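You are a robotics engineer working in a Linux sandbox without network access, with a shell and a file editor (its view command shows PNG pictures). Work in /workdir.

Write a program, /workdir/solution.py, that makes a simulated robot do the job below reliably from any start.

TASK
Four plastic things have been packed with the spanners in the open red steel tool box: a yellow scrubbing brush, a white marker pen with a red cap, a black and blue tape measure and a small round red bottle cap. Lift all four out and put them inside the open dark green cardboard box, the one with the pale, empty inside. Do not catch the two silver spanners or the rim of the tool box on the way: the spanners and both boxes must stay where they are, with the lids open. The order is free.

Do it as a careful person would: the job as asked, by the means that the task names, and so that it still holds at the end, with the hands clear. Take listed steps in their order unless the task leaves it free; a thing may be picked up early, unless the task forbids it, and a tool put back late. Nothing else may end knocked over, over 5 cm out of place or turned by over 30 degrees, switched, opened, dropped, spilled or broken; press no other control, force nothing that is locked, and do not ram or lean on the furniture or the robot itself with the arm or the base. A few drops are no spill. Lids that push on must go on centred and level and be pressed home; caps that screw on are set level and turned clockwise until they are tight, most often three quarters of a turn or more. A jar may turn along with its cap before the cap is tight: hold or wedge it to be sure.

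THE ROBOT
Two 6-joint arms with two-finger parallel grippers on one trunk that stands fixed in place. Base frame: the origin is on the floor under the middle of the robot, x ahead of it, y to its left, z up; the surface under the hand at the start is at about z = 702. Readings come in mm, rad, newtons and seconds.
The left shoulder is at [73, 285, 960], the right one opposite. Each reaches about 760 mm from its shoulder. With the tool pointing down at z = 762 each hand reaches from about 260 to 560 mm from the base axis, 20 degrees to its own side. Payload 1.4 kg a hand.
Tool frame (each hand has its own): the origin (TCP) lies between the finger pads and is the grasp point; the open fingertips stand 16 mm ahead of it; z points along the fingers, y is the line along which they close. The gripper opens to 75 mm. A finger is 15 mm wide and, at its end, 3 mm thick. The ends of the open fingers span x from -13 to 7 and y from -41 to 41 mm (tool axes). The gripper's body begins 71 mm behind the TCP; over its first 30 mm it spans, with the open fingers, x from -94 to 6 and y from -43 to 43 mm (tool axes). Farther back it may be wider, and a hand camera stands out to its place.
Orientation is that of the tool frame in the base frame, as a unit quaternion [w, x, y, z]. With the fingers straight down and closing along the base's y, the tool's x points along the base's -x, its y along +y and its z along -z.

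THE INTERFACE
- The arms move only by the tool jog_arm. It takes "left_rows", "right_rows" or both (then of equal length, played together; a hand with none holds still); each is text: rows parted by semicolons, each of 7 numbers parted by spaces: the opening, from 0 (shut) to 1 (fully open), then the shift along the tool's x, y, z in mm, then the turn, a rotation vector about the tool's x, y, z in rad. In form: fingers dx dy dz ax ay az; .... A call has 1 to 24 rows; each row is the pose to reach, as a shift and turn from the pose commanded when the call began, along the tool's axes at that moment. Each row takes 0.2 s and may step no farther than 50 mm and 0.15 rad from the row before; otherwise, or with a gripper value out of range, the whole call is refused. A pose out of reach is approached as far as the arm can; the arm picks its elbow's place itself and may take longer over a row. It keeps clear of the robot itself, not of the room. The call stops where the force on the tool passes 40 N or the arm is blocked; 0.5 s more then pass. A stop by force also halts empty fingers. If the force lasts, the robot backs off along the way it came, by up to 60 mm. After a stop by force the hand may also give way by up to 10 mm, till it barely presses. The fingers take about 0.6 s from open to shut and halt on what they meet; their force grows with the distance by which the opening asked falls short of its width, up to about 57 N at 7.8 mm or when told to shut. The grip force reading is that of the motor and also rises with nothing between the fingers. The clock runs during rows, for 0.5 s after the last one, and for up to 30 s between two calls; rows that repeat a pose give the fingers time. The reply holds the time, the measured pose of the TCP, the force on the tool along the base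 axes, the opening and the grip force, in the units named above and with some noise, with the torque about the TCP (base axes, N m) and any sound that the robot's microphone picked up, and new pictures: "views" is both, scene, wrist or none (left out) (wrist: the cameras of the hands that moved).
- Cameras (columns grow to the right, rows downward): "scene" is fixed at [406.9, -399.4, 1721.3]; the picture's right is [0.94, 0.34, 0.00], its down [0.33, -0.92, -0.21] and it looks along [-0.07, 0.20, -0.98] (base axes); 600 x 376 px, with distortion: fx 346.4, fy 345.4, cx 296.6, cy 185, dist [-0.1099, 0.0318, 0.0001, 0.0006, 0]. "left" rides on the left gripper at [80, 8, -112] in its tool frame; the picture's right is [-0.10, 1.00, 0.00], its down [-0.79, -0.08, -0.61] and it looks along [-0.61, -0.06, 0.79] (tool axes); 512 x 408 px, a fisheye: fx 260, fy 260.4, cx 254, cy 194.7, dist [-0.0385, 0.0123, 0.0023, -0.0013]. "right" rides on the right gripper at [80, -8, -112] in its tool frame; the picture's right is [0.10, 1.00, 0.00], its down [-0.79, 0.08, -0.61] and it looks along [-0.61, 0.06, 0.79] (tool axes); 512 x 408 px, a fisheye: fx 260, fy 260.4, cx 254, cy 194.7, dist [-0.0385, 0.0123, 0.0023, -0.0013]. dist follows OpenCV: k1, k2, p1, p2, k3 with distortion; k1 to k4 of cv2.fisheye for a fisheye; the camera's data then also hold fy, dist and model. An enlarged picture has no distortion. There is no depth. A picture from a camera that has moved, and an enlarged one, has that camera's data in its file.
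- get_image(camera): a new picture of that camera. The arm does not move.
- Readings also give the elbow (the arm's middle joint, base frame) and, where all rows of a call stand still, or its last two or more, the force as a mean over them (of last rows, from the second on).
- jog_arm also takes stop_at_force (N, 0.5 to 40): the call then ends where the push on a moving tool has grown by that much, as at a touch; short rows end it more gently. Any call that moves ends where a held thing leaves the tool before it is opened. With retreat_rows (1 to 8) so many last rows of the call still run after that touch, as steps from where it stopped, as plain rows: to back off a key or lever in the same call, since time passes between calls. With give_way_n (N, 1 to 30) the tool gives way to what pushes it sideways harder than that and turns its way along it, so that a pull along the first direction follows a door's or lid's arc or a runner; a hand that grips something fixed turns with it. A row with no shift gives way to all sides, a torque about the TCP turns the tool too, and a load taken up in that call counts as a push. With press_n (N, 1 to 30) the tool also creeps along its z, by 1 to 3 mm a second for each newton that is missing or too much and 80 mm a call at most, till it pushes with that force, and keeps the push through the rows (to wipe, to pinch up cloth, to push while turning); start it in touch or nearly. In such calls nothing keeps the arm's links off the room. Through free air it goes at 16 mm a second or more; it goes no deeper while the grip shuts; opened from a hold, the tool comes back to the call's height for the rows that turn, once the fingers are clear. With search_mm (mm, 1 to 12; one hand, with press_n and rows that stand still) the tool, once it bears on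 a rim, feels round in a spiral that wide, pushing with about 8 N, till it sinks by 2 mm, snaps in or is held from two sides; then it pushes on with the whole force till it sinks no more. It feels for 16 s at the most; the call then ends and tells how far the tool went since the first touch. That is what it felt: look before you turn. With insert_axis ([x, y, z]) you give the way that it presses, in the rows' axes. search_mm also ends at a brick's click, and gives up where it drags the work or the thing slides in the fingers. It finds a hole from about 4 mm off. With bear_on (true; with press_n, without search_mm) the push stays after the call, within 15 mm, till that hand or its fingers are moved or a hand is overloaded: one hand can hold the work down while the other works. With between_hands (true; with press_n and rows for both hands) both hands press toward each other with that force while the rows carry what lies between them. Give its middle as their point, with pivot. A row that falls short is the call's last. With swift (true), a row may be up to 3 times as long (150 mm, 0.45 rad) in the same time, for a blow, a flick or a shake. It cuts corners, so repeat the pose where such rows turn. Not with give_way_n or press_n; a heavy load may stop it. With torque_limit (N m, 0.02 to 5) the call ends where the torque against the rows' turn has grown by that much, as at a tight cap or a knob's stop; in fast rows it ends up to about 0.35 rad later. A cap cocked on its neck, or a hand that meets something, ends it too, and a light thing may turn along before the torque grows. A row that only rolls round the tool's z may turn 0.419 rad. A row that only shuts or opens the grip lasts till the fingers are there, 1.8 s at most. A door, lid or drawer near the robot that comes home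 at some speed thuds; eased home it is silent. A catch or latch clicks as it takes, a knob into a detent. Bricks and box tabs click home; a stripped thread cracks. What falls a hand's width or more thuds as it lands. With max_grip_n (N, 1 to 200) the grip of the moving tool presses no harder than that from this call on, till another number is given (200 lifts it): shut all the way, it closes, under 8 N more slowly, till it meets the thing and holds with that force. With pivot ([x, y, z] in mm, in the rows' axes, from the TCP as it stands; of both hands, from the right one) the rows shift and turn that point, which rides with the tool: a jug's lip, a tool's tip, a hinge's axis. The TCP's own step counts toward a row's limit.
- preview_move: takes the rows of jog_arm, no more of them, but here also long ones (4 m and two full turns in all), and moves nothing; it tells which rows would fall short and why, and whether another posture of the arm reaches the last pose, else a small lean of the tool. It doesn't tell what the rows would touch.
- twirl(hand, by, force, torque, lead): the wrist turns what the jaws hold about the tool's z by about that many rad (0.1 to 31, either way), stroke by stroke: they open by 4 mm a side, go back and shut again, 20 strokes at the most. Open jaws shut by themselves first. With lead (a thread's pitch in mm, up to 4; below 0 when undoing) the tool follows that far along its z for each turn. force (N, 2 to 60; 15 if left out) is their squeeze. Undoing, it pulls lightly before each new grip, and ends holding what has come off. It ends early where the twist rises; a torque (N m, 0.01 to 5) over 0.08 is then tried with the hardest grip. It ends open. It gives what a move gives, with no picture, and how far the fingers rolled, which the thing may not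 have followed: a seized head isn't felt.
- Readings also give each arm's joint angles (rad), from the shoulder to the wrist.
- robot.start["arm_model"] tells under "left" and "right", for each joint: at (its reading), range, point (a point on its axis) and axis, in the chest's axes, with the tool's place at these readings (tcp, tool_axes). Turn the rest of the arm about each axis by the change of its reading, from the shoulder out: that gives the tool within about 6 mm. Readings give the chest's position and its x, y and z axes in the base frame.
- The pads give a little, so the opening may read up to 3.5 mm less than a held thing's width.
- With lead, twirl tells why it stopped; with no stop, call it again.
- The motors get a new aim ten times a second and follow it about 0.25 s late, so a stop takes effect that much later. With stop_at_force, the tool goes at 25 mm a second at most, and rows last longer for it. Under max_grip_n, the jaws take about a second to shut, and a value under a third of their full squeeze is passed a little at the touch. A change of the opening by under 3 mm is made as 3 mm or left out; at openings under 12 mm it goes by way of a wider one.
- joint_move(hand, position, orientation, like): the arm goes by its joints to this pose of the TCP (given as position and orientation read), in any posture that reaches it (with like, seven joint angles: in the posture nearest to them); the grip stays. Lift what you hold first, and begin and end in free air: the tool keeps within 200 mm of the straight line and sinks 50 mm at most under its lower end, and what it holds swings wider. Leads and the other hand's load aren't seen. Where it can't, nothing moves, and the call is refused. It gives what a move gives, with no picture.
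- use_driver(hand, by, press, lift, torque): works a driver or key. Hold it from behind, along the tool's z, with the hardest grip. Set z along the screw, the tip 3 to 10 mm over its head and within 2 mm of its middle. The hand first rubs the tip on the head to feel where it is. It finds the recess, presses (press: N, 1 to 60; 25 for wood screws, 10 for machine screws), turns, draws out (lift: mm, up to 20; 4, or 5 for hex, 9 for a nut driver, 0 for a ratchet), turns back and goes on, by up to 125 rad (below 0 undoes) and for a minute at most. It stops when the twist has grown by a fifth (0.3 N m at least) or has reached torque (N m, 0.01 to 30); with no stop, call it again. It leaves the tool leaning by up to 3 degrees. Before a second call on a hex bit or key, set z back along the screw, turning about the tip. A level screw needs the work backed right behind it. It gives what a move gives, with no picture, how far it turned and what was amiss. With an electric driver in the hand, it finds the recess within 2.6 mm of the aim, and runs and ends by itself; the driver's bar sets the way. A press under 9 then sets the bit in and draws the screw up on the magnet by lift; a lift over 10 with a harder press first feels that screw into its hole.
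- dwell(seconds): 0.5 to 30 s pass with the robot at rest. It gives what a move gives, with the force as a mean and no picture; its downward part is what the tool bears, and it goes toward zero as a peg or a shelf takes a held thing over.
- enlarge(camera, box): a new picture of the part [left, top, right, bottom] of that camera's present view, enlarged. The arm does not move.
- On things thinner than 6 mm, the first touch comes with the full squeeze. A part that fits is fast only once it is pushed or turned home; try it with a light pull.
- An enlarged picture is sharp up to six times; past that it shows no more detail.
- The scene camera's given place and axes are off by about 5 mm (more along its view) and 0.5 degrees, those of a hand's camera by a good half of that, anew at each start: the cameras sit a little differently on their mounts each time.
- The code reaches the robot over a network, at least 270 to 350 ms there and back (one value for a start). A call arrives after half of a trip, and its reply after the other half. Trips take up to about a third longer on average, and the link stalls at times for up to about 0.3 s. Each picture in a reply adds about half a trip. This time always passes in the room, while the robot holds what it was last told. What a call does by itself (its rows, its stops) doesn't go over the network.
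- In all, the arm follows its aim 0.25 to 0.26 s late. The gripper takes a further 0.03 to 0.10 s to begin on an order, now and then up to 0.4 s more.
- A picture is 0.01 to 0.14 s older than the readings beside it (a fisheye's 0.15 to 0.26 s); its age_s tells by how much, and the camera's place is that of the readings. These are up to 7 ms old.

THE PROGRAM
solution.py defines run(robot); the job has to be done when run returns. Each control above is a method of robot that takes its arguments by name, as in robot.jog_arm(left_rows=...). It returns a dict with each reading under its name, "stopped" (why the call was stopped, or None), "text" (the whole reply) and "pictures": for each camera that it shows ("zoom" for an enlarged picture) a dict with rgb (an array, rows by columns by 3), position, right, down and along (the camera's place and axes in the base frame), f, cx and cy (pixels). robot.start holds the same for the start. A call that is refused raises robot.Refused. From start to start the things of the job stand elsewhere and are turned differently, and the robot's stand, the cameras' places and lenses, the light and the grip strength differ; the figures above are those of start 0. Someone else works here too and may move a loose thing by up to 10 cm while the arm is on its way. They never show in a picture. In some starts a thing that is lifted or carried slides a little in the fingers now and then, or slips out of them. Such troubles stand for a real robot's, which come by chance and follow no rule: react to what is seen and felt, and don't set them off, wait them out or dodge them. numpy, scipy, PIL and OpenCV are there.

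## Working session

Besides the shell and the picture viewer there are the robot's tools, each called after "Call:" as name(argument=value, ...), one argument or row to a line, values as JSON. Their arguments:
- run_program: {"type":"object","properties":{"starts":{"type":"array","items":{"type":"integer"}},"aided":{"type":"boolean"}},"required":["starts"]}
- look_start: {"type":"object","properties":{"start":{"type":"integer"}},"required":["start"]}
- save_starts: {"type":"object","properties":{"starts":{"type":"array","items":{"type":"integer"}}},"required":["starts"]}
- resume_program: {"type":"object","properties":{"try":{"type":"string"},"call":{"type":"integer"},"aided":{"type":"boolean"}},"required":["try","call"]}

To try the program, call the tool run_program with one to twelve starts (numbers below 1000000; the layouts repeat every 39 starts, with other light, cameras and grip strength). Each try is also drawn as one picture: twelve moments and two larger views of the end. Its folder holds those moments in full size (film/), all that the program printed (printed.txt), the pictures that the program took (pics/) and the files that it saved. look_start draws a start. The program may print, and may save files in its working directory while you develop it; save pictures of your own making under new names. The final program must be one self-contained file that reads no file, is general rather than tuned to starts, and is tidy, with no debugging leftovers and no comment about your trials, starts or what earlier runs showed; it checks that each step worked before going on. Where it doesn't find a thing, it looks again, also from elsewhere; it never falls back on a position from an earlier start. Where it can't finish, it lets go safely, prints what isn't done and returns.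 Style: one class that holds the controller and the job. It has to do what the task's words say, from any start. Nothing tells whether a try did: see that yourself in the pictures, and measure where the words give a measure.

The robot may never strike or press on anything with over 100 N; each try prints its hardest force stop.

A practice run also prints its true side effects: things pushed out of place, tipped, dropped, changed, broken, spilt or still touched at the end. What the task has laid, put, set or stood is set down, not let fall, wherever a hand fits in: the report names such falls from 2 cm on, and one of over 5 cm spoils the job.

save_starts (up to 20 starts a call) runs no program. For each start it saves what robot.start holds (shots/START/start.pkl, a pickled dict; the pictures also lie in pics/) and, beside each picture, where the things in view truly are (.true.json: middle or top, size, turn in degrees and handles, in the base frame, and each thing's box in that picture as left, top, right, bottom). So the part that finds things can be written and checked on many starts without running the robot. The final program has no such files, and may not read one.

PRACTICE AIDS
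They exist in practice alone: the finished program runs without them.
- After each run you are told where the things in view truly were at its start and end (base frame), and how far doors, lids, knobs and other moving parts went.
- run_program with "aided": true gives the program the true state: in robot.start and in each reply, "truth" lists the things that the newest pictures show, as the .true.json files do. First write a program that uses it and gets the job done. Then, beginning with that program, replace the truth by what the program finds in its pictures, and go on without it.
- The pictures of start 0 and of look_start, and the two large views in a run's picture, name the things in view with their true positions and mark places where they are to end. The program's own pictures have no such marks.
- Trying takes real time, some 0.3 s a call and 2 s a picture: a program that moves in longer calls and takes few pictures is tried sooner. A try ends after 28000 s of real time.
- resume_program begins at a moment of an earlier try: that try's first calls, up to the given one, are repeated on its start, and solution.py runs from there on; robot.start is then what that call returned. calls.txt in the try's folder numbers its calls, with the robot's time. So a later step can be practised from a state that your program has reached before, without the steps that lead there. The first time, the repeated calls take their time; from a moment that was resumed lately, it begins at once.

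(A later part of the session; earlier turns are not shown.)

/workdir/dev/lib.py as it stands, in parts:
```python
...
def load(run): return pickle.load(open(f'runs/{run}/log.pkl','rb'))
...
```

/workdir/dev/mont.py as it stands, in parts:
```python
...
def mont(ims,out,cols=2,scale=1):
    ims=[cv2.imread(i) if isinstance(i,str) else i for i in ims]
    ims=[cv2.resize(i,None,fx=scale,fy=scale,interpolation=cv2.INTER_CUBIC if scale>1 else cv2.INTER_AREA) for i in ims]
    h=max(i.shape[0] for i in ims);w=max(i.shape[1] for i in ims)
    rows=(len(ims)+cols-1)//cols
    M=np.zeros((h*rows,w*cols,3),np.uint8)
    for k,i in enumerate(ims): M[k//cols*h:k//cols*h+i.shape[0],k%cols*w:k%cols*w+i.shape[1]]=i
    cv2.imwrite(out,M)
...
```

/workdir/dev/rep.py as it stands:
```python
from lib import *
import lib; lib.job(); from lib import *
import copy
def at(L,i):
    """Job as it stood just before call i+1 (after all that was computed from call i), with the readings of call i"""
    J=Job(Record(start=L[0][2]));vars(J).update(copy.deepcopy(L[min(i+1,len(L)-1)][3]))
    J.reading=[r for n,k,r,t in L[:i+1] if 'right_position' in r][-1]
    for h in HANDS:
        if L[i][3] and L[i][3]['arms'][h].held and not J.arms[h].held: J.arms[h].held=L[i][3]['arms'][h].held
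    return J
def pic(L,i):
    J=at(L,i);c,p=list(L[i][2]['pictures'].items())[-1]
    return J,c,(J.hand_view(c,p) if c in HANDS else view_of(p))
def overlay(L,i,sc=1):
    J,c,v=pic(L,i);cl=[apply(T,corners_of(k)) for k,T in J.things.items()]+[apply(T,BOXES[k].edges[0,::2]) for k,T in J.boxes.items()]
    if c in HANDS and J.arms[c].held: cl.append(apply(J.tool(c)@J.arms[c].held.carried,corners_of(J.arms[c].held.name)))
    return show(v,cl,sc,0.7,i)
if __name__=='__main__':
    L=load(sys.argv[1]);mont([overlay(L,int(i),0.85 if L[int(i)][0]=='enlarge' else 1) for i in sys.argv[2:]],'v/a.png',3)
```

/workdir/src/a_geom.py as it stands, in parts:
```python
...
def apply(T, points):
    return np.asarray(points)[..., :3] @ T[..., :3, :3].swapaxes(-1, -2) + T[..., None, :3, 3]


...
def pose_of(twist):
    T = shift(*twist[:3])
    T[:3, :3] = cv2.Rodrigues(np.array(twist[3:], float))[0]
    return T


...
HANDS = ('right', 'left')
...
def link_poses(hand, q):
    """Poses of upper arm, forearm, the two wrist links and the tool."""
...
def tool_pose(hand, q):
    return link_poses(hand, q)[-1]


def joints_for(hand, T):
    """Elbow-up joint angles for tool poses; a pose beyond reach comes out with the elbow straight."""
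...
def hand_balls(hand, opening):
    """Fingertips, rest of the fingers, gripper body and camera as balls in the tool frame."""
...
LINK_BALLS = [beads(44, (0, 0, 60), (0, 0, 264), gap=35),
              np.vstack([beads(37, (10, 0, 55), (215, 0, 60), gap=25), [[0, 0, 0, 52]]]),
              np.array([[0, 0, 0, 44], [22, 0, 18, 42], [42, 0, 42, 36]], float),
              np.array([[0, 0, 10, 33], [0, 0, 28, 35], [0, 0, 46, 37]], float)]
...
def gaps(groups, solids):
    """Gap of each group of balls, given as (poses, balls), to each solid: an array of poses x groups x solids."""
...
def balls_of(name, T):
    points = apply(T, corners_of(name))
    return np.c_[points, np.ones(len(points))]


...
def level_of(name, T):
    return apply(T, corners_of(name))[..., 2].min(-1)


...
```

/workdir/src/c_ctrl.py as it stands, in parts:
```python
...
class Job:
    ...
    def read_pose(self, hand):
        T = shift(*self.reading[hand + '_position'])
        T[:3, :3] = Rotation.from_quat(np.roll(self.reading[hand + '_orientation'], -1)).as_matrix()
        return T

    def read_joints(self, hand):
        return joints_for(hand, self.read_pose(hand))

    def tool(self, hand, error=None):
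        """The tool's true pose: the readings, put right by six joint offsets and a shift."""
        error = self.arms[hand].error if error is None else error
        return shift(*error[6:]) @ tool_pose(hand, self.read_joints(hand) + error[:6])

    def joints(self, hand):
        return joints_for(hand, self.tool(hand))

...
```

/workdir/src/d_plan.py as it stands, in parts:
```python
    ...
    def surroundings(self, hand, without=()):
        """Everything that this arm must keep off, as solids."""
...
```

```bash
cd /workdir; grep -v recheck runs/008_start41/debug.txt | grep -v "map \|pack\|\] $" | cut -c1-150; echo; cut -c1-150 runs/008_start18/debug.txt | grep -v "\] $" | head -90
```

```text
[2 6s] fingers [-2.1 -3.   3. ] 0.91
[4 14s] fingers [ 1.9 -0.6 -5.9] 0.89
[7 14s] found brush steel [619.9  -2.  705. ] -90.71 1.0
[7 14s] found tape measure steel [390.1  34.9 705. ] -94.82 1.0
[7 14s] found marker pen steel [499.9  -5.1 714.2] -90.74 1.0
[7 14s] found bottle cap steel [389.  -55.5 716. ] 38.51 1.0
[7 14s] found long spanner steel [563.5  32.7 705. ] -90.93 1.0
[7 14s] found short spanner steel [449.2   4.6 705. ] -91.49 1.0
[7 14s] move marker pen right 4.88 10.77 width 16.5 to [ 420.8 -325.7  714.2]
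[8 38s] register 461 [ 5.8 -5.4 -0.6]
[10 54s] register 226 [-1.7 -0.6 -0.9]
[11 57s] register failed 2.5 9 7
[15 64s] grip marker pen 15.8
[17 72s] box [-4.4 -7.1 -5.7] 0.91
[17 72s] load [-1.5  3.4  1.5  0.4] 0.43 0.48
[18 75s] box [-1.6  0.5  0.3] 0.96
[18 75s] load [-0.6  7.1  4.2  0.2] 0.4 0.45
[25 87s] move tape measure right 1.62 10.11 width 32 to [ 325.2 -314.6  705. ]
[28 109s] register 463 [ 1.6 -8.3 -5. ]
[29 112s] register 478 [ 0.3 -1.6 -0.7]
[34 120s] grip tape measure 32.0
[36 127s] box [-2.4 -8.9 -2.5] 0.86
[36 127s] load [ 4.6 -0.4  1.4  0.1] 0.88 0.95
[37 129s] box [ 3.1  0.9 -1.5] 0.89
[37 129s] load [ 2.5 -5.9 10.9 -0.2] 0.99 1.06
[42 139s] PRINT Trouble: the right arm is 31 mm off its path
[43 146s] register 456 [ 0.9 -5.9 -3.8]
[43 146s] load [1.9 0.6 0.3 0.2] 0.82 0.84
[44 148s] register 464 [ 1.1 -0.9 -0.4]
[44 148s] load [ 2.5  0.8 -1.  -0.4] 0.78 0.81
[52 162s] move tape measure right 1.45 7.67 width 32 to [ 341.5 -307.8  705. ]
[55 177s] register 475 [-0.4  0.6  0.5]
[56 181s] register 460 [ 1.  -1.2 -0. ]
[59 186s] grip tape measure 32.0
[61 194s] box [-2.8 -8.4 -2.2] 0.91
[61 194s] load [3.6 0.5 2.3 0. ] 0.9 0.98
[62 197s] box [ 0.1  4.3 -0.7] 0.88
[62 197s] load [-0.3 -2.2  2.4  0.1] 0.97 0.99
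[67 207s] PRINT Trouble: the right arm is 32 mm off its path
[69 216s] register 460 [-1.3 -3.6 -3.6]
[69 216s] load [ 5.1  1.8  0.7 -0.3] 0.81 0.9
[70 218s] register 469 [ 1.8 -0.1  0.2]
[70 218s] load [0. 0. 0. 0.] 0.88 0.88
[78 234s] move tape measure right 1.45 7.83 width 32 to [ 439.9 -358.7  705. ]
[81 249s] register 469 [-0.7  0.1  0. ]
[82 252s] register 470 [ 0.8  0.3 -0.2]
[87 260s] grip tape measure 31.8
[89 267s] box [ 2.2 -7.3 -4.9] 0.95
[89 267s] load [ 0.6 -0.   0.3  0. ] 0.94 0.95
[90 269s] box [-1.2 -1.2  1.2] 0.94
[90 269s] load [  2.5 -13.8  15.    1.1] 1.0 1.06
[97 281s] move bottle cap right 5.94 18.46 width 40 to [ 309.3 -332.   716. ]
[100 296s] register 481 [ 2.9 -6.1 -3.7]
[101 298s] register 286 [ 0.8  2.  -0.2]
[104 305s] grip bottle cap 40.0
[105 310s] box [-0.7 -4.   0. ] 0.96
[105 310s] load [ -1.8   9.3 -13.9  -0.8] 0.59 0.63
[105 310s] PRINT Trouble: there is no room to set the bottle cap down
[106 317s] register 480 [ 0.7 -6.3 -0.3]
[106 317s] load [ 2.7  7.5 -5.3 -0.3] 0.62 0.72
[107 320s] register 210 [ 0.4  3.2 -0.5]
[107 320s] load [-0.2  0.1 -0.7  0.1] 0.91 0.91
[115 336s] move bottle cap right 5.94 14.96 width 40 to [ 309.9 -351.6  716. ]
[118 352s] register 486 [-1.1 -3.2 -0.4]
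[119 354s] register 268 [0.8 2.3 0.3]
[121 359s] grip bottle cap 40.2
[123 366s] box [-2.1 -5.  -1. ] 0.97
[123 366s] load [ -2.6  11.2 -17.1   0.2] 0.46 0.52
[124 369s] box [-1.6  1.8  1.2] 0.95
[124 369s] load [-2.8  0.4 -5.3 -0.1] 0.52 0.58
[131 380s] move brush right 2.8 15.34 width 26 to [ 396.4 -295.6  705. ]
[134 395s] register 479 [-3.  -6.9 -0.7]
[135 397s] register 481 [ 0.  -0.9  0.6]
[138 403s] grip brush 26.0
[140 412s] box [-2.7 -8.4 -0.3] 0.94
[140 412s] load [ 2.1  0.2  0.7 -1.5] 0.9 0.93
[141 415s] box [-1.   1.1  1. ] 0.94
[141 415s] load [ 2.3  0.8  0.4 -2.8] 0.89 0.92
[148 426s] PRINT All four things are in the green box.
[148 426s] end real 542 cpu 94

[2 6s] fingers [-1.5 -3.4  3.5] 0.92
[3 13s] PRINT Trouble: the left arm is 216 mm off its path
[6 18s] map card 1 [ 372.2 -230.4] 1.47 0.94
[7 18s] map steel 1 [510.9  14.2] 0.51 1.0
[7 18s] found brush steel [620.8  -0.9 705. ] -89.99 1.0
[7 18s] found tape measure steel [389.2  32.2 705. ] -87.77 1.0
[7 18s] found marker pen steel [502.   -3.8 714.2] -89.76 1.0
[7 18s] found long spanner steel [565.8  34.4 705. ] -89.61 1.0
[7 18s] found short spanner steel [450.8   6.9 705. ] -89.72 1.0
[9 39s] register 463 [4.3 8.8 1. ]
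[10 43s] register 388 [-0.4  3.5 -1.7]
[10 43s] found bottle cap steel [390.6 -52.9 716. ] -9.63 1.0
[10 43s] pack [('mark', np.float64(14.1)), ('bott', np.float64(9.5)), ('tape', np.float64(15.5)), ('brus', np.float64(11.0))] 55.77
[10 43s] move marker pen right 9.6 14.06 width 16.5 to [ 339.2 -251.2  714.2]
[14 64s] register 312 [  3.3 -21.3  -8. ]
[17 79s] register 290 [-0.1 -0.9  0.1]
[17 79s] recheck brush 0.43 0.98 0.95 [ 2.5 10.8]
[17 79s] recheck tape measure 0.76 0.28 0.32 [-4.5  4.4]
[17 79s] recheck marker pen 0.37 -0.01 0.07 [ 0.7 -0.7]
[18 82s] register 220 [-0.4  1.3 -0.9]
[18 82s] recheck tape measure 0.59 0.25 0.33 [-3.7  5.9]
[18 82s] recheck marker pen 0.42 -0.22 -0.17 [ 0.7 -1.1]
[18 82s] PRINT Trouble: the marker pen is not where it was
[22 96s] map card 0 [ 372.1 -231. ] 1.4 0.92
[23 96s] map steel 0 [510.8  13.8] 0.55 1.0
[23 96s] recheck brush 1.0 0.93 0.93 [ 0.2 -0.1]
[23 96s] recheck tape measure 0.99 0.86 0.86 [0.5 0.7]
[23 96s] recheck marker pen 0.58 0.65 0.71 [0.3 0.1]
[23 96s] recheck long spanner 1.0 0.85 0.86 [-1.  -0.5]
[23 96s] recheck short spanner 0.53 0.87 0.82 [-0.7 -0.1]
[23 96s] pack [('mark', np.float64(10.2)), ('tape', np.float64(11.9)), ('bott', np.float64(9.8)), ('brus', np.float64(10.9))] 47.01
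[23 96s] move marker pen right 8.54 10.16 width 16.5 to [ 355.7 -244.7  714.2]
[26 128s] register 293 [ 0.8 -1.2 -0.5]
[26 128s] recheck brush 0.43 0.99 0.95 [ 3.1 10.5]
[26 128s] recheck tape measure 0.8 0.26 0.3 [-2.3  3.8]
[26 128s] recheck marker pen 0.38 0.05 0.12 [ 0.5 -0.5]
[27 131s] register 217 [-0.6  1.8  0.2]
[27 131s] recheck tape measure 0.6 0.26 0.35 [-4.4  6.2]
[27 131s] recheck marker pen 0.39 -0.27 -0.23 [ 0.7 -0.8]
[27 131s] PRINT Trouble: the marker pen is not where it was
[32 146s] map card 0 [ 372.1 -231. ] 1.36 0.91
[33 146s] map steel 0 [510.8  14. ] 0.61 1.0
[33 146s] recheck brush 1.0 0.94 0.94 [ 0.2 -0.1]
[33 146s] recheck tape measure 0.99 0.87 0.87 [0.3 0.4]
[33 146s] recheck marker pen 0.58 0.67 0.73 [0.1 0.1]
[33 146s] recheck long spanner 1.0 0.85 0.86 [-0.1 -0.7]
[33 146s] recheck short spanner 0.53 0.86 0.87 [-0.7 -1.1]
[33 146s] pack [('mark', np.float64(10.8)), ('tape', np.float64(13.2)), ('bott', np.float64(11.2)), ('brus', np.float64(8.6))] 48.05
[33 146s] move marker pen right 8.54 10.75 width 16.5 to [ 355.2 -224.8  714.2]
[36 167s] register 288 [ 0.8 -1.  -0. ]
[36 167s] recheck brush 0.43 0.99 0.95 [ 2.5 10.6]
[36 167s] recheck tape measure 0.8 0.26 0.3 [-3.1  4.1]
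[36 167s] recheck marker pen 0.39 0.07 0.14 [ 0.5 -0.6]
[37 170s] register 232 [-0.8  0.9  0. ]
[37 170s] recheck tape measure 0.63 0.29 0.38 [-4.4  6.6]
[37 170s] recheck marker pen 0.38 -0.26 -0.2 [ 0.7 -1. ]
[37 170s] PRINT Trouble: the marker pen is not where it was
[41 181s] map card 0 [ 372.4 -230.6] 1.48 0.9
[42 181s] map steel 0 [510.7  13.9] 0.61 0.99
[42 181s] recheck brush 1.0 0.94 0.94 [ 0.2 -0.1]
[42 181s] recheck tape measure 0.98 0.88 0.88 [0.5 0.1]
[42 181s] recheck marker pen 0.59 0.7 0.76 [0.2 0.1]
[42 181s] recheck long spanner 1.0 0.85 0.86 [-0.9 -0.3]
[42 181s] recheck short spanner 0.53 0.86 0.86 [-0.7 -0.9]
[42 181s] pack [('mark', np.float64(12.9)), ('bott', np.float64(7.3)), ('tape', np.float64(11.9)), ('brus', np.float64(10.9))] 49.69
[42 181s] move marker pen right 8.59 12.85 width 16.5 to [ 339.2 -244.8  714.2]
[45 202s] register 283 [ 0.4 -1.3 -0.3]
[45 202s] recheck brush 0.44 0.99 0.95 [ 2.8 11.6]
[45 202s] recheck tape measure 0.78 0.26 0.3 [-3.6  4.3]
[46 205s] register 209 [-0.   1.   0.2]
[46 205s] recheck tape measure 0.6 0.26 0.34 [-4.  6.]
[46 205s] recheck marker pen 0.4 -0.26 -0.21 [ 0.6 -0.8]
[46 205s] PRINT Trouble: the marker pen is not where it was
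[50 219s] map card 0 [ 372.3 -230.7] 1.48 0.93
[51 219s] map steel 0 [510.8  13.9] 0.64 1.0
[51 219s] recheck brush 1.0 0.93 0.94 [ 0.  -0.1]
[51 219s] recheck tape measure 0.98 0.87 0.87 [-0.5  0.6]
[51 219s] recheck marker pen 0.59 0.66 0.72 [0.2 0.1]
[51 219s] recheck long spanner 1.0 0.85 0.85 [ 0.  -0.8]
[51 219s] recheck short spanner 0.53 0.86 0.83 [-0.6 -1.7]
[51 219s] pack [('mark', np.float64(16.8)), ('tape', np.float64(20.7)), ('bott', np.float64(2.9)), ('brus', np.float64(13.8))] 62.41
[51 219s] move tape measure right 9.44 20.73 width 68 to [ 286.5 -239.5  705. ]
[53 237s] PRINT Trouble: row 13 steps farther than a row can; nothing moved
[53 237s] Traceback (most recent call last):
  File "solution.py", line 1719, in f
    rep = getattr(s.r, n)(**k); s.log.append((n, k, rep, state)); return rep
    return self._answer()
           ~~~~~~~~~~~~^^
```

View /workdir/runs/008_start18/film.png

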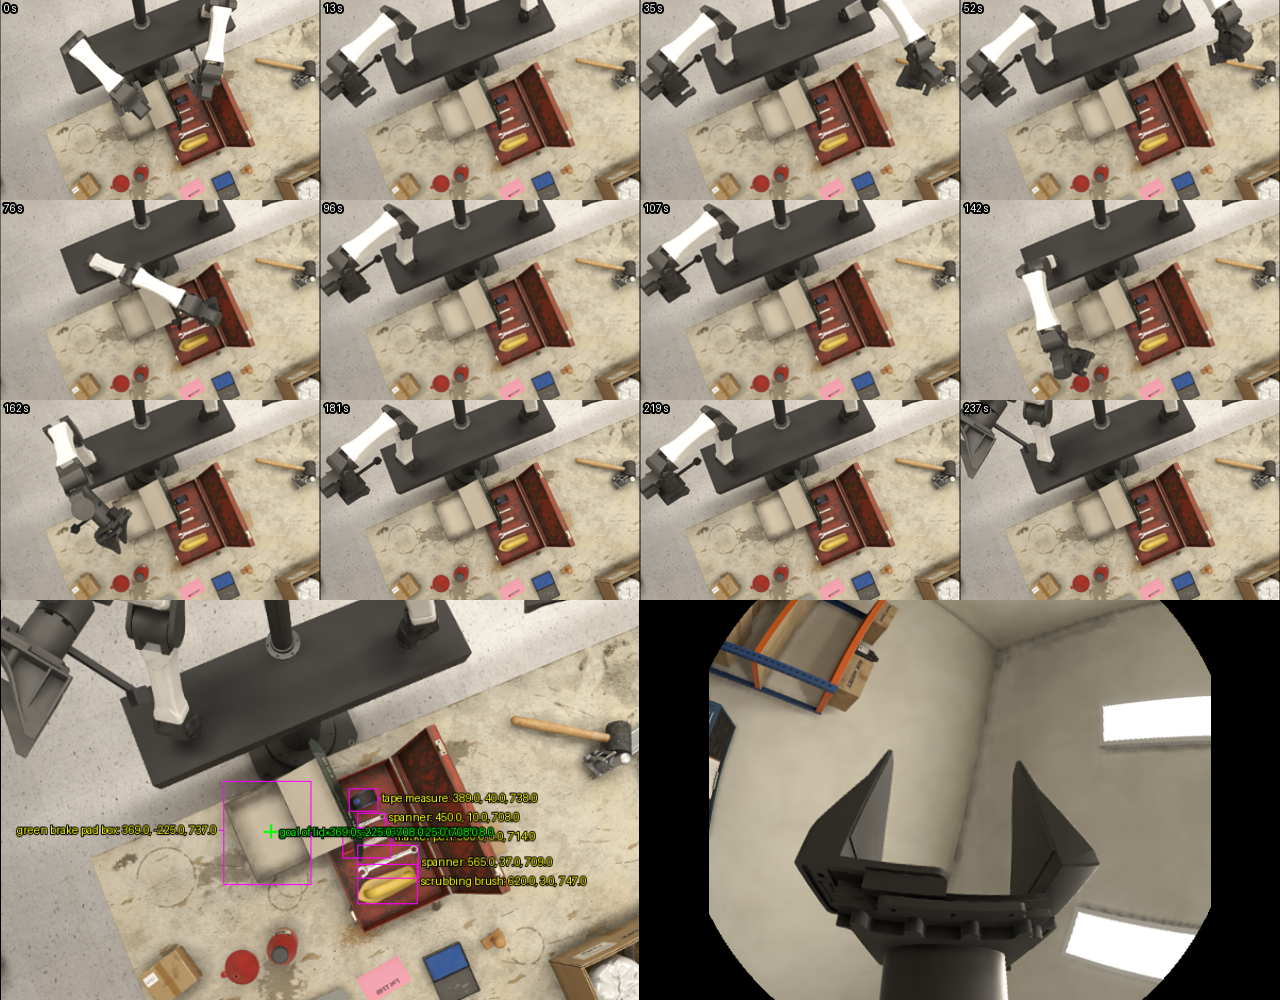

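```bash
cd /workdir && cat > dev/calls.py <<'E'
from rep import *
L=load(sys.argv[1]);np.set_printoptions(precision=2)
for i in range(int(sys.argv[2]),int(sys.argv[3])+1):
    n,k,r,st=L[i]
    if n!='jog_arm': print(i,n);continue
    h=[x for x in HANDS if x+'_rows' in k][0];rows=np.array([[float(v) for v in x.split()] for x in k[h+'_rows'].split(';')]);J=at(L,i)
    A=tool_pose(h,st['arms'][h].aim)@pose_of(rows[-1,1:]);R=J.read_pose(h)
    print(i,h[0],len(rows),'true',J.tool(h)[:3,3].round(),'aim-read',(A-R)[:3,3].round(1),'q',np.delete(r[h+'_joint angles'],2),'F',np.round(r[h+'_wrist_force']),r[h+'_opening'],r['stopped'] or '',r['text'][:200].split('\n')[0] if len(sys.argv)>4 else '')
    if len(sys.argv)>4: print(joints_for(h,np.array([tool_pose(h,st['arms'][h].aim)@pose_of(x[1:]) for x in rows]))[::2])
E
python dev/calls.py 008_start41 34 43; python dev/calls.py 008_start41 61 67;  python dev/calls.py 008_start18 3 3 v;python dev/calls.py 008_start18 52 53 v; python dev/rep.py 008_start41 36 37 62 90 105 124
```

```text
34 r 1 true [390.  32. 755.] aim-read [-1.3 -0.3  2.3] q [ 0.83  0.99  1.24  0.79  1.46 -0.65] F [3. 4. 0.] 32.0  
35 r 13 true [ 476.  -91. 1022.] aim-read [ 7.7  5.5 25.1] q [ 0.47  0.1   1.8   0.39  1.31 -0.84] F [ 1.  1. -6.] 31.8  
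36 r 12 true [ 368. -324.  824.] aim-read [ 4.9 -1.8  1.4] q [ 0.    0.19  2.3   0.4   1.53 -0.79] F [ 2.  0. -2.] 31.8  
37 r 5 true [ 340. -326.  784.] aim-read [-3.9 -0.2 -3.7] q [-0.04  0.31  2.35  0.34  1.45 -0.81] F [2. 1. 4.] 31.8  
38 r 5 true [ 341. -325.  782.] aim-read [-14.4   4.8 -21.3] q [-0.03  0.31  2.35  0.33  1.47 -0.81] F [-2. -1. 22.] 31.8  
39 r 5 true [ 341. -327.  781.] aim-read [-20.    8.8 -27.7] q [-0.03  0.31  2.36  0.31  1.47 -0.82] F [-4.  1. 28.] 31.8  
40 r 5 true [ 341. -326.  779.] aim-read [-24.2  10.4 -30. ] q [-0.03  0.32  2.36  0.31  1.47 -0.83] F [-6. -1. 31.] 31.8  
41 r 5 true [ 343. -326.  779.] aim-read [-28.9  11.6 -31.8] q [-0.03  0.32  2.36  0.3   1.47 -0.82] F [-3.  1. 31.] 31.8  
42 r 4 true [ 343. -324.  778.] aim-read [-30.6  13.1 -35.5] q [-0.02  0.32  2.37  0.29  1.48 -0.81] F [-6. -0. 34.] 31.8  
43 r 20 true [414.  22. 832.] aim-read [4.1 5.2 3.9] q [ 0.79  0.82  1.24  0.86  1.49 -0.69] F [-3. -4. -2.] 31.8  
61 r 15 true [ 376. -334.  829.] aim-read [ 5.4 -1.8  0.6] q [-0.14  0.16  2.32  0.32  1.34 -0.68] F [ 0.  0. -1.] 31.8  
62 r 6 true [ 362. -321.  783.] aim-read [ 3.1  0.3 -0.8] q [-0.08  0.29  2.4   0.18  1.34 -0.8 ] F [-1. -0. -0.] 31.8  
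63 r 5 true [ 362. -315.  782.] aim-read [ -9.3   7.3 -14.4] q [-0.05  0.29  2.4   0.17  1.34 -0.79] F [-1. -1. 14.] 31.8  
64 r 5 true [ 363. -315.  781.] aim-read [-18.3  10.9 -20.9] q [-0.05  0.29  2.41  0.15  1.34 -0.81] F [-3. -1. 19.] 31.8  
65 r 5 true [ 367. -311.  779.] aim-read [-28.3   9.8 -23.1] q [-0.05  0.31  2.41  0.13  1.33 -0.81] F [-3. -2. 19.] 31.8  
66 r 5 true [ 368. -309.  777.] aim-read [-40.4   8.1 -24.4] q [-0.05  0.31  2.4   0.12  1.32 -0.81] F [-2. -0. 18.] 31.8  
67 r 5 true [ 371. -307.  774.] aim-read [-49.9   3.9 -27.6] q [-0.04  0.33  2.41  0.09  1.31 -0.81] F [-0.  1. 19.] 31.8  
3 l 23 true [ 233.  350. 1521.] aim-read [1.2 0.2 0.9] q [-0.15 -0.58  1.16  0.38  1.65 -0.24] F [-0. -1. -4.] 75.1  time_s: 13.2
[[ 0.58  0.32  1.5   1.29  1.55  0.58]
 [ 0.62  0.27  1.44  1.23  1.49  0.63]
 [ 0.59  0.14  1.36  1.19  1.56  0.58]
 [ 0.56 -0.03  1.3   1.17  1.62  0.52]
 [ 0.53 -0.19  1.26  1.14  1.65  0.47]
 [ 0.51 -0.35  1.22  1.11  1.67  0.43]
 [ 0.49 -0.5   1.17  1.07  1.68  0.39]
 [-2.7  -0.35  1.2  -2.37  1.45 -2.78]
 [ 0.27 -0.62  1.15  0.84  1.67  0.19]
 [ 0.12 -0.61  1.15  0.68  1.66  0.04]
 [-0.02 -0.59  1.15  0.53  1.65 -0.1 ]
 [-0.16 -0.58  1.16  0.38  1.64 -0.24]]
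52 r 1 true [ 136. -498. 1067.] aim-read [-0.7 -0.3  1.3] q [-1.23 -0.35  1.76  1.27  1.56  0.03] F [ 0.  1. -2.] 75.1  time_s: 225.5
[[-1.23 -0.35  1.75  1.28  1.56  0.02]]
53 r 24 true [ 207. -369. 1530.] aim-read [1.9 2.8 0.5] q [-0.58 -0.48  0.84  0.82  1.66  0.96] F [-0.  1.  2.] 75.1  time_s: 236.8
[[-1.09 -0.27  1.7   1.25  1.57  0.08]
 [-0.88 -0.17  1.62  1.18  1.58  0.17]
 [-0.85 -0.23  1.58  1.04  1.58  0.31]
 [-0.8  -0.23  1.5   0.93  1.59  0.34]
 [-0.68 -0.23  1.37  0.88  1.62  0.27]
 [-0.57 -0.29  1.26  0.85  1.72  0.41]
 [-0.47 -0.35  1.15  0.83  1.82  0.55]
 [-0.37 -0.41  1.04  0.81  1.9   0.68]
 [-0.32 -0.46  0.93  0.81  1.95  0.83]
 [ 2.53 -0.22  0.91 -1.9   1.47 -2.14]
 [ 2.18 -0.22  0.91 -1.88  1.81 -2.02]
 [ 1.83 -0.24  0.96 -1.83  2.15 -1.87]]
```

View /workdir/v/a.png

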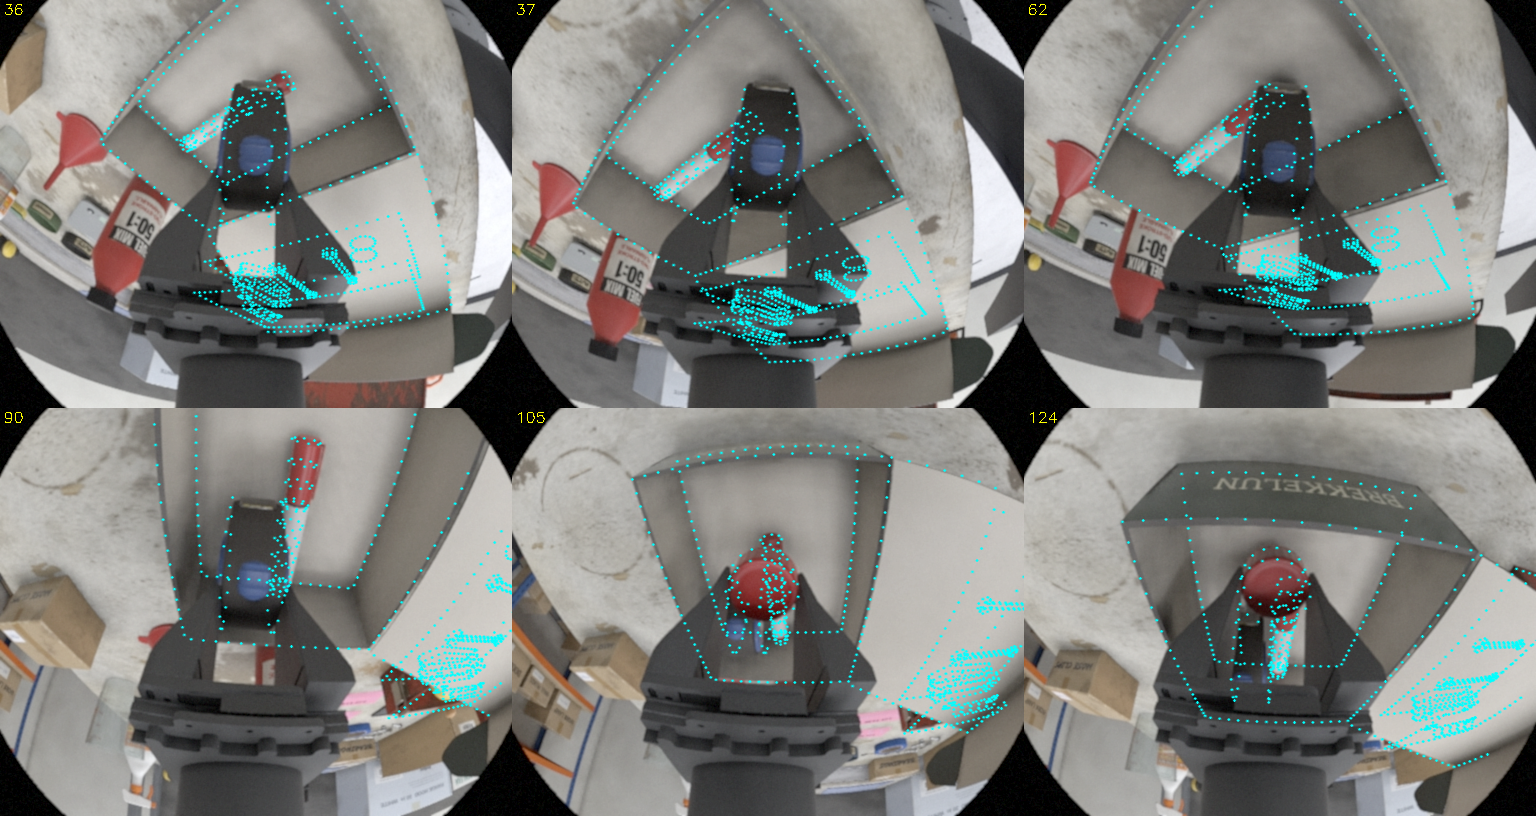

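```bash
cd /workdir && python - <<'E'
import sys;sys.path.insert(0,'dev')
from rep import *
np.set_printoptions(precision=3)
L=load('008_start41')
for i in (36,37,38,39,42,62,63,64,67):
    J=at(L,i);r=L[i][2];h='right';aim=L[i+1][3]['arms'][h].aim
    S=J.surroundings(h);q=J.joints(h);links=link_poses(h,q);held=J.arms[h].held
    G=gaps([(l[None],b) for l,b in zip(links,LINK_BALLS)]+[(links[-1][None],b) for b in hand_balls(h,32)+[balls_of(held.name,held.carried)]],S)[0]
    o=np.dstack(np.unravel_index(np.argsort(G,axis=None)[:5],G.shape))[0]
    print(i,aim-J.read_joints(h),r['right_wrist_force'],r['right_wrist_torque'],[(int(a),S[b].tag,int(G[a,b])) for a,b in o],'cam',apply(links[-1],[(88,-8,-122)])[0].round(), 'low',level_of(held.name,links[-1]@held.carried).round())
print(L[38][2]['text']);print(L[38][1])
E
ls runs/008_start41/film
```

```text
36 [-0.001  0.003 -0.006 -0.011  0.009 -0.003] [1.7, 0.5, -1.6] [0.03, 0.07, -0.03] [(8, 'card', 32), (8, 'card lid', 33), (8, 'card', 43), (8, 'packed', 46), (8, 'card', 55)] cam [ 285. -399.  925.] low 771.0
37 [-0.003  0.011  0.005 -0.001 -0.004 -0.007] [2.5, 0.8, 3.7] [-0.03, 0.0, -0.07] [(8, 'packed', 9), (8, 'card', 20), (8, 'floor', 26), (8, 'card', 28), (8, 'card lid', 32)] cam [ 266. -407.  887.] low 732.0
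38 [ 0.001  0.061  0.038 -0.057 -0.026 -0.006] [-2.3, -0.8, 22.2] [-0.04, -0.11, 0.02] [(8, 'packed', 8), (8, 'card', 21), (8, 'floor', 24), (8, 'card', 27), (8, 'card lid', 31)] cam [ 267. -404.  887.] low 731.0
39 [-0.001  0.084  0.043 -0.062 -0.051 -0.01 ] [-3.6, 1.4, 28.0] [-0.06, -0.21, -0.04] [(8, 'packed', 6), (8, 'card', 21), (8, 'floor', 22), (8, 'card', 29), (8, 'card lid', 33)] cam [ 267. -406.  885.] low 729.0
42 [ 0.007  0.11   0.058 -0.074 -0.062  0.006] [-6.0, -0.5, 34.5] [-0.13, -0.24, 0.04] [(8, 'packed', 3), (8, 'floor', 19), (8, 'card', 23), (8, 'card', 26), (8, 'card lid', 30)] cam [ 268. -403.  882.] low 726.0
62 [-0.     0.004  0.003 -0.02  -0.004 -0.001] [-1.1, -0.1, -0.5] [-0.06, 0.1, -0.04] [(8, 'packed', 5), (8, 'floor', 19), (8, 'card', 23), (8, 'card lid', 28), (4, 'card', 38)] cam [ 274. -410.  867.] low 726.0
63 [ 0.005  0.044  0.022 -0.034 -0.034 -0.011] [-1.0, -1.2, 14.4] [-0.25, 0.19, -0.05] [(8, 'packed', 3), (8, 'card', 17), (8, 'floor', 18), (8, 'card lid', 23), (4, 'card', 32)] cam [ 275. -405.  866.] low 725.0
64 [ 0.005  0.065  0.028 -0.025 -0.051 -0.006] [-3.1, -1.1, 18.9] [-0.4, 0.22, -0.07] [(8, 'packed', 2), (8, 'floor', 17), (8, 'card', 17), (8, 'card lid', 23), (4, 'card', 32)] cam [ 276. -406.  864.] low 723.0
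67 [-0.001  0.07   0.051  0.05  -0.012  0.003] [-0.2, 0.7, 18.8] [-0.49, 0.08, -0.05] [(8, 'packed', -4), (8, 'card', 7), (8, 'floor', 9), (8, 'card lid', 15), (4, 'card', 23)] cam [ 285. -402.  853.] low 716.0
time_s: 131.6
left_position: [135.6, 497.1, 1070.3]
left_orientation: [0.162, -0.554, 0.809, 0.11]
left_wrist_force: [0.1, 0.8, 0.9]
left_wrist_torque: [0.04, -0.05, 0.04]
left_opening: 75.0
left_grip_force: 0.1
left_joint angles: [-1.208, -0.354, 0.0, 1.752, 1.349, 1.566, -0.005]
left_elbow: [35.0, 233.0, 1208.1]
right_position: [333.6, -323.1, 777.5]
right_orientation: [0.088, -0.383, 0.919, 0.014]
right_wrist_force: [-2.3, -0.8, 22.2]
right_wrist_torque: [-0.04, -0.11, 0.02]
right_opening: 31.8
right_grip_force: 42.4
right_joint angles: [-0.028, 0.311, 0.0, 2.349, 0.33, 1.471, -0.812]
right_elbow: [161.0, -303.1, 1211.0]
right joints allow a turn about the tool's z of: [3.142, -1.222]
chest position: [-0.2, 0.3, 960.0]
chest axes: [[1.0, 0.0, 0.0003], [0.0, 1.0, -0.0002], [-0.0003, 0.0002, 1.0]]
{'right_rows': '0.00000 2.98966 4.03364 6.35171 -0.02133 0.00665 -0.01025; 0.00000 6.14191 8.46337 10.66547 -0.03906 0.00807 -0.01269; 0.00000 5.96855 10.96333 15.96384 -0.03189 0.01176 -0.00983; 0.00000 5.78070 11.32251 18.12185 -0.02376 0.01404 -0.00960; 0.00000 5.78070 11.32251 18.12185 -0.02376 0.01404 -0.00960'}
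00_0s.png
01_23s.png
02_68s.png
03_87s.png
04_119s.png
05_154s.png
06_183s.png
07_230s.png
08_281s.png
09_336s.png
10_380s.png
11_427s.png
```

View /workdir/runs/008_start41/film.png

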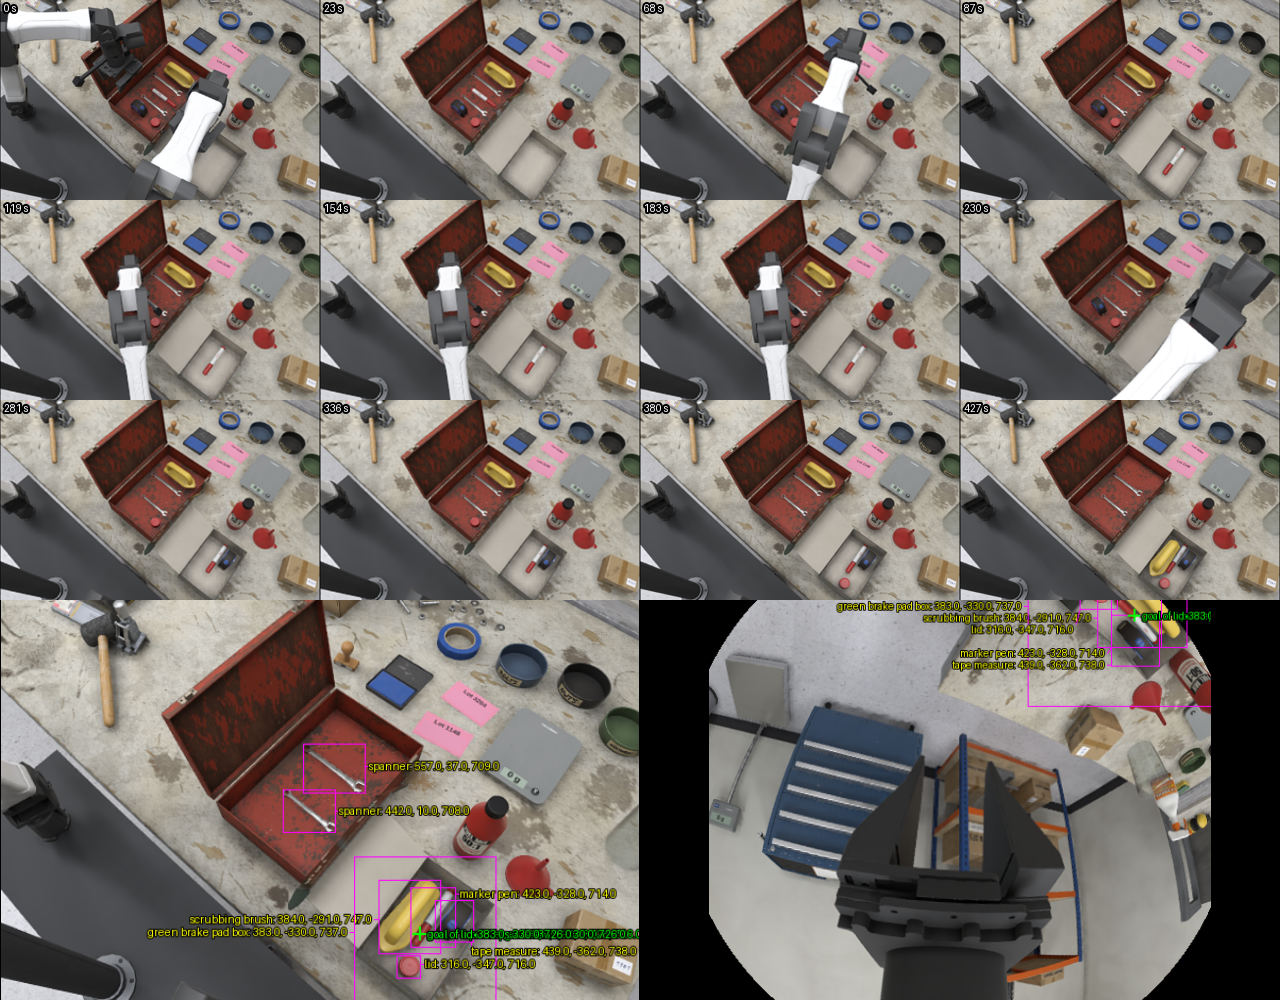

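```bash
cd /workdir && python dev/calls.py 008_start41 17 21;python dev/calls.py 008_start41 44 48; python dev/calls.py 008_start41 89 93; python dev/calls.py 008_start41 123 127; python dev/calls.py 008_start41 140 144; python dev/rep.py 008_start41 10 11 29 141;  python - <<'E'
import sys;sys.path.insert(0,'/workdir/dev')
from rep import *
L=load('008_start18');mont([overlay(L,i,1) for i in (17,18,14)]+[overlay(load('008_start41'),i,1) for i in (10,11,101)],'v/a.png',3)
E
```

```text
17 r 15 true [ 406. -320.  812.] aim-read [-2.4 -1.5 -3. ] q [-0.04  0.31  2.21  0.26  1.58 -0.1 ] F [-1.  0.  1.] 15.8  
18 r 5 true [ 401. -335.  755.] aim-read [ 2.2 -1.  -1.6] q [-0.09  0.49  2.24  0.08  1.57 -0.1 ] F [-2.  0.  2.] 15.8  
19 r 5 true [ 414. -329.  737.] aim-read [ 1.5  2.1 -2.6] q [-0.08  0.56  2.24 -0.03  1.54 -0.09] F [-2.  0.  2.] 15.8  
20 r 4 true [ 421. -327.  731.] aim-read [ 0.6  3.1 -6. ] q [-0.08  0.59  2.23 -0.07  1.54 -0.08] F [-4. -1.  5.] 15.8  
21 r 1 true [ 421. -327.  732.] aim-read [ 0.3  3.8 -6.5] q [-0.08  0.59  2.23 -0.07  1.54 -0.08] F [2. 0. 0.] 28.8  
44 r 4 true [400.  40. 787.] aim-read [ 0.8  3.7 -0.6] q [ 0.83  0.93  1.23  0.8   1.46 -0.65] F [-1. -2. -1.] 31.8  
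45 r 4 true [393.  38. 766.] aim-read [-0.4  2.6 -1.5] q [ 0.83  0.98  1.22  0.79  1.46 -0.65] F [-2. -2. -1.] 31.8  
46 r 5 true [394.  37. 765.] aim-read [ -2.9  -2.5 -12.5] q [ 0.83  0.98  1.23  0.79  1.46 -0.64] F [-1. -2.  3.] 31.8  
47 r 1 true [394.  37. 765.] aim-read [ -3.   -2.6 -13. ] q [ 0.83  0.98  1.22  0.79  1.46 -0.64] F [-0. -1. -0.] 43.8  
48 r 16 true [ 464. -279.  955.] aim-read [-2.4  0.   4.5] q [ 0.08  0.36  1.49  1.01  1.49 -0.35] F [-0. -0. -0.] 43.8  
89 r 12 true [ 408. -325.  826.] aim-read [ 4.1 -1.5  2.4] q [-0.07  0.48  1.87  0.68  1.53 -0.16] F [-4.  1. -2.] 31.8  
90 r 5 true [ 437. -361.  784.] aim-read [ 3.2 -5.   1.2] q [-0.15  0.63  1.82  0.53  1.55 -0.16] F [-2.  1. -1.] 31.8  
91 r 5 true [ 439. -364.  764.] aim-read [ 1.7 -1.1 -1. ] q [-0.15  0.69  1.82  0.47  1.55 -0.19] F [-2.  0. -1.] 31.8  
92 r 4 true [ 440. -363.  763.] aim-read [ -1.    4.6 -10.6] q [-0.15  0.69  1.82  0.47  1.55 -0.17] F [-3.  0.  5.] 31.8  
93 r 1 true [ 439. -364.  763.] aim-read [ -0.7   6.2 -11.2] q [-0.15  0.69  1.82  0.47  1.55 -0.17] F [0. 0. 0.] 43.8  
123 r 13 true [ 348. -335.  808.] aim-read [-3.5 -0.2 -4.6] q [-0.07  0.36  2.13  0.59  1.6  -0.19] F [0. 0. 1.] 38.8  
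124 r 5 true [ 337. -348.  752.] aim-read [-4.3 -1.6 -4. ] q [-0.16  0.45  2.31  0.24  1.53 -0.16] F [0. 0. 2.] 38.8  
125 r 4 true [ 324. -350.  740.] aim-read [-4.8 -1.8 -3. ] q [-0.17  0.48  2.33  0.22  1.54 -0.18] F [0. 1. 1.] 38.8  
126 r 5 true [ 317. -351.  735.] aim-read [-11.8  -1.9  -8.1] q [-0.18  0.5   2.35  0.21  1.54 -0.2 ] F [-1.  1.  8.] 38.8  
127 r 1 true [ 308. -351.  729.] aim-read [-2.7 -1.8 -1.9] q [-0.18  0.51  2.36  0.2   1.55 -0.2 ] F [-1.  1.  1.] 51.8  
140 r 18 true [ 411. -302.  872.] aim-read [-0.3  0.3 -2.3] q [ 0.24  0.2   2.17  0.36  2.06 -0.09] F [-2.  0.  0.] 25.8  
141 r 6 true [ 399. -302.  817.] aim-read [-0.  -1.7 -1. ] q [ 0.23  0.31  2.25  0.21  2.02 -0.08] F [0. 0. 1.] 25.8  
142 r 6 true [ 397. -294.  798.] aim-read [ 1.3 -0.1 -0.8] q [0.24 0.36 2.28 0.14 2.   0.01] F [-2. -1. -0.] 25.8  
143 r 5 true [ 394. -294.  792.] aim-read [-3.8 -2.  -4.6] q [0.23 0.37 2.29 0.12 2.   0.06] F [-1. -1.  2.] 25.8  
144 r 1 true [ 394. -294.  792.] aim-read [-3.4 -1.4 -3.7] q [0.23 0.37 2.29 0.12 2.   0.06] F [-2.  0.  2.] 37.8  
```

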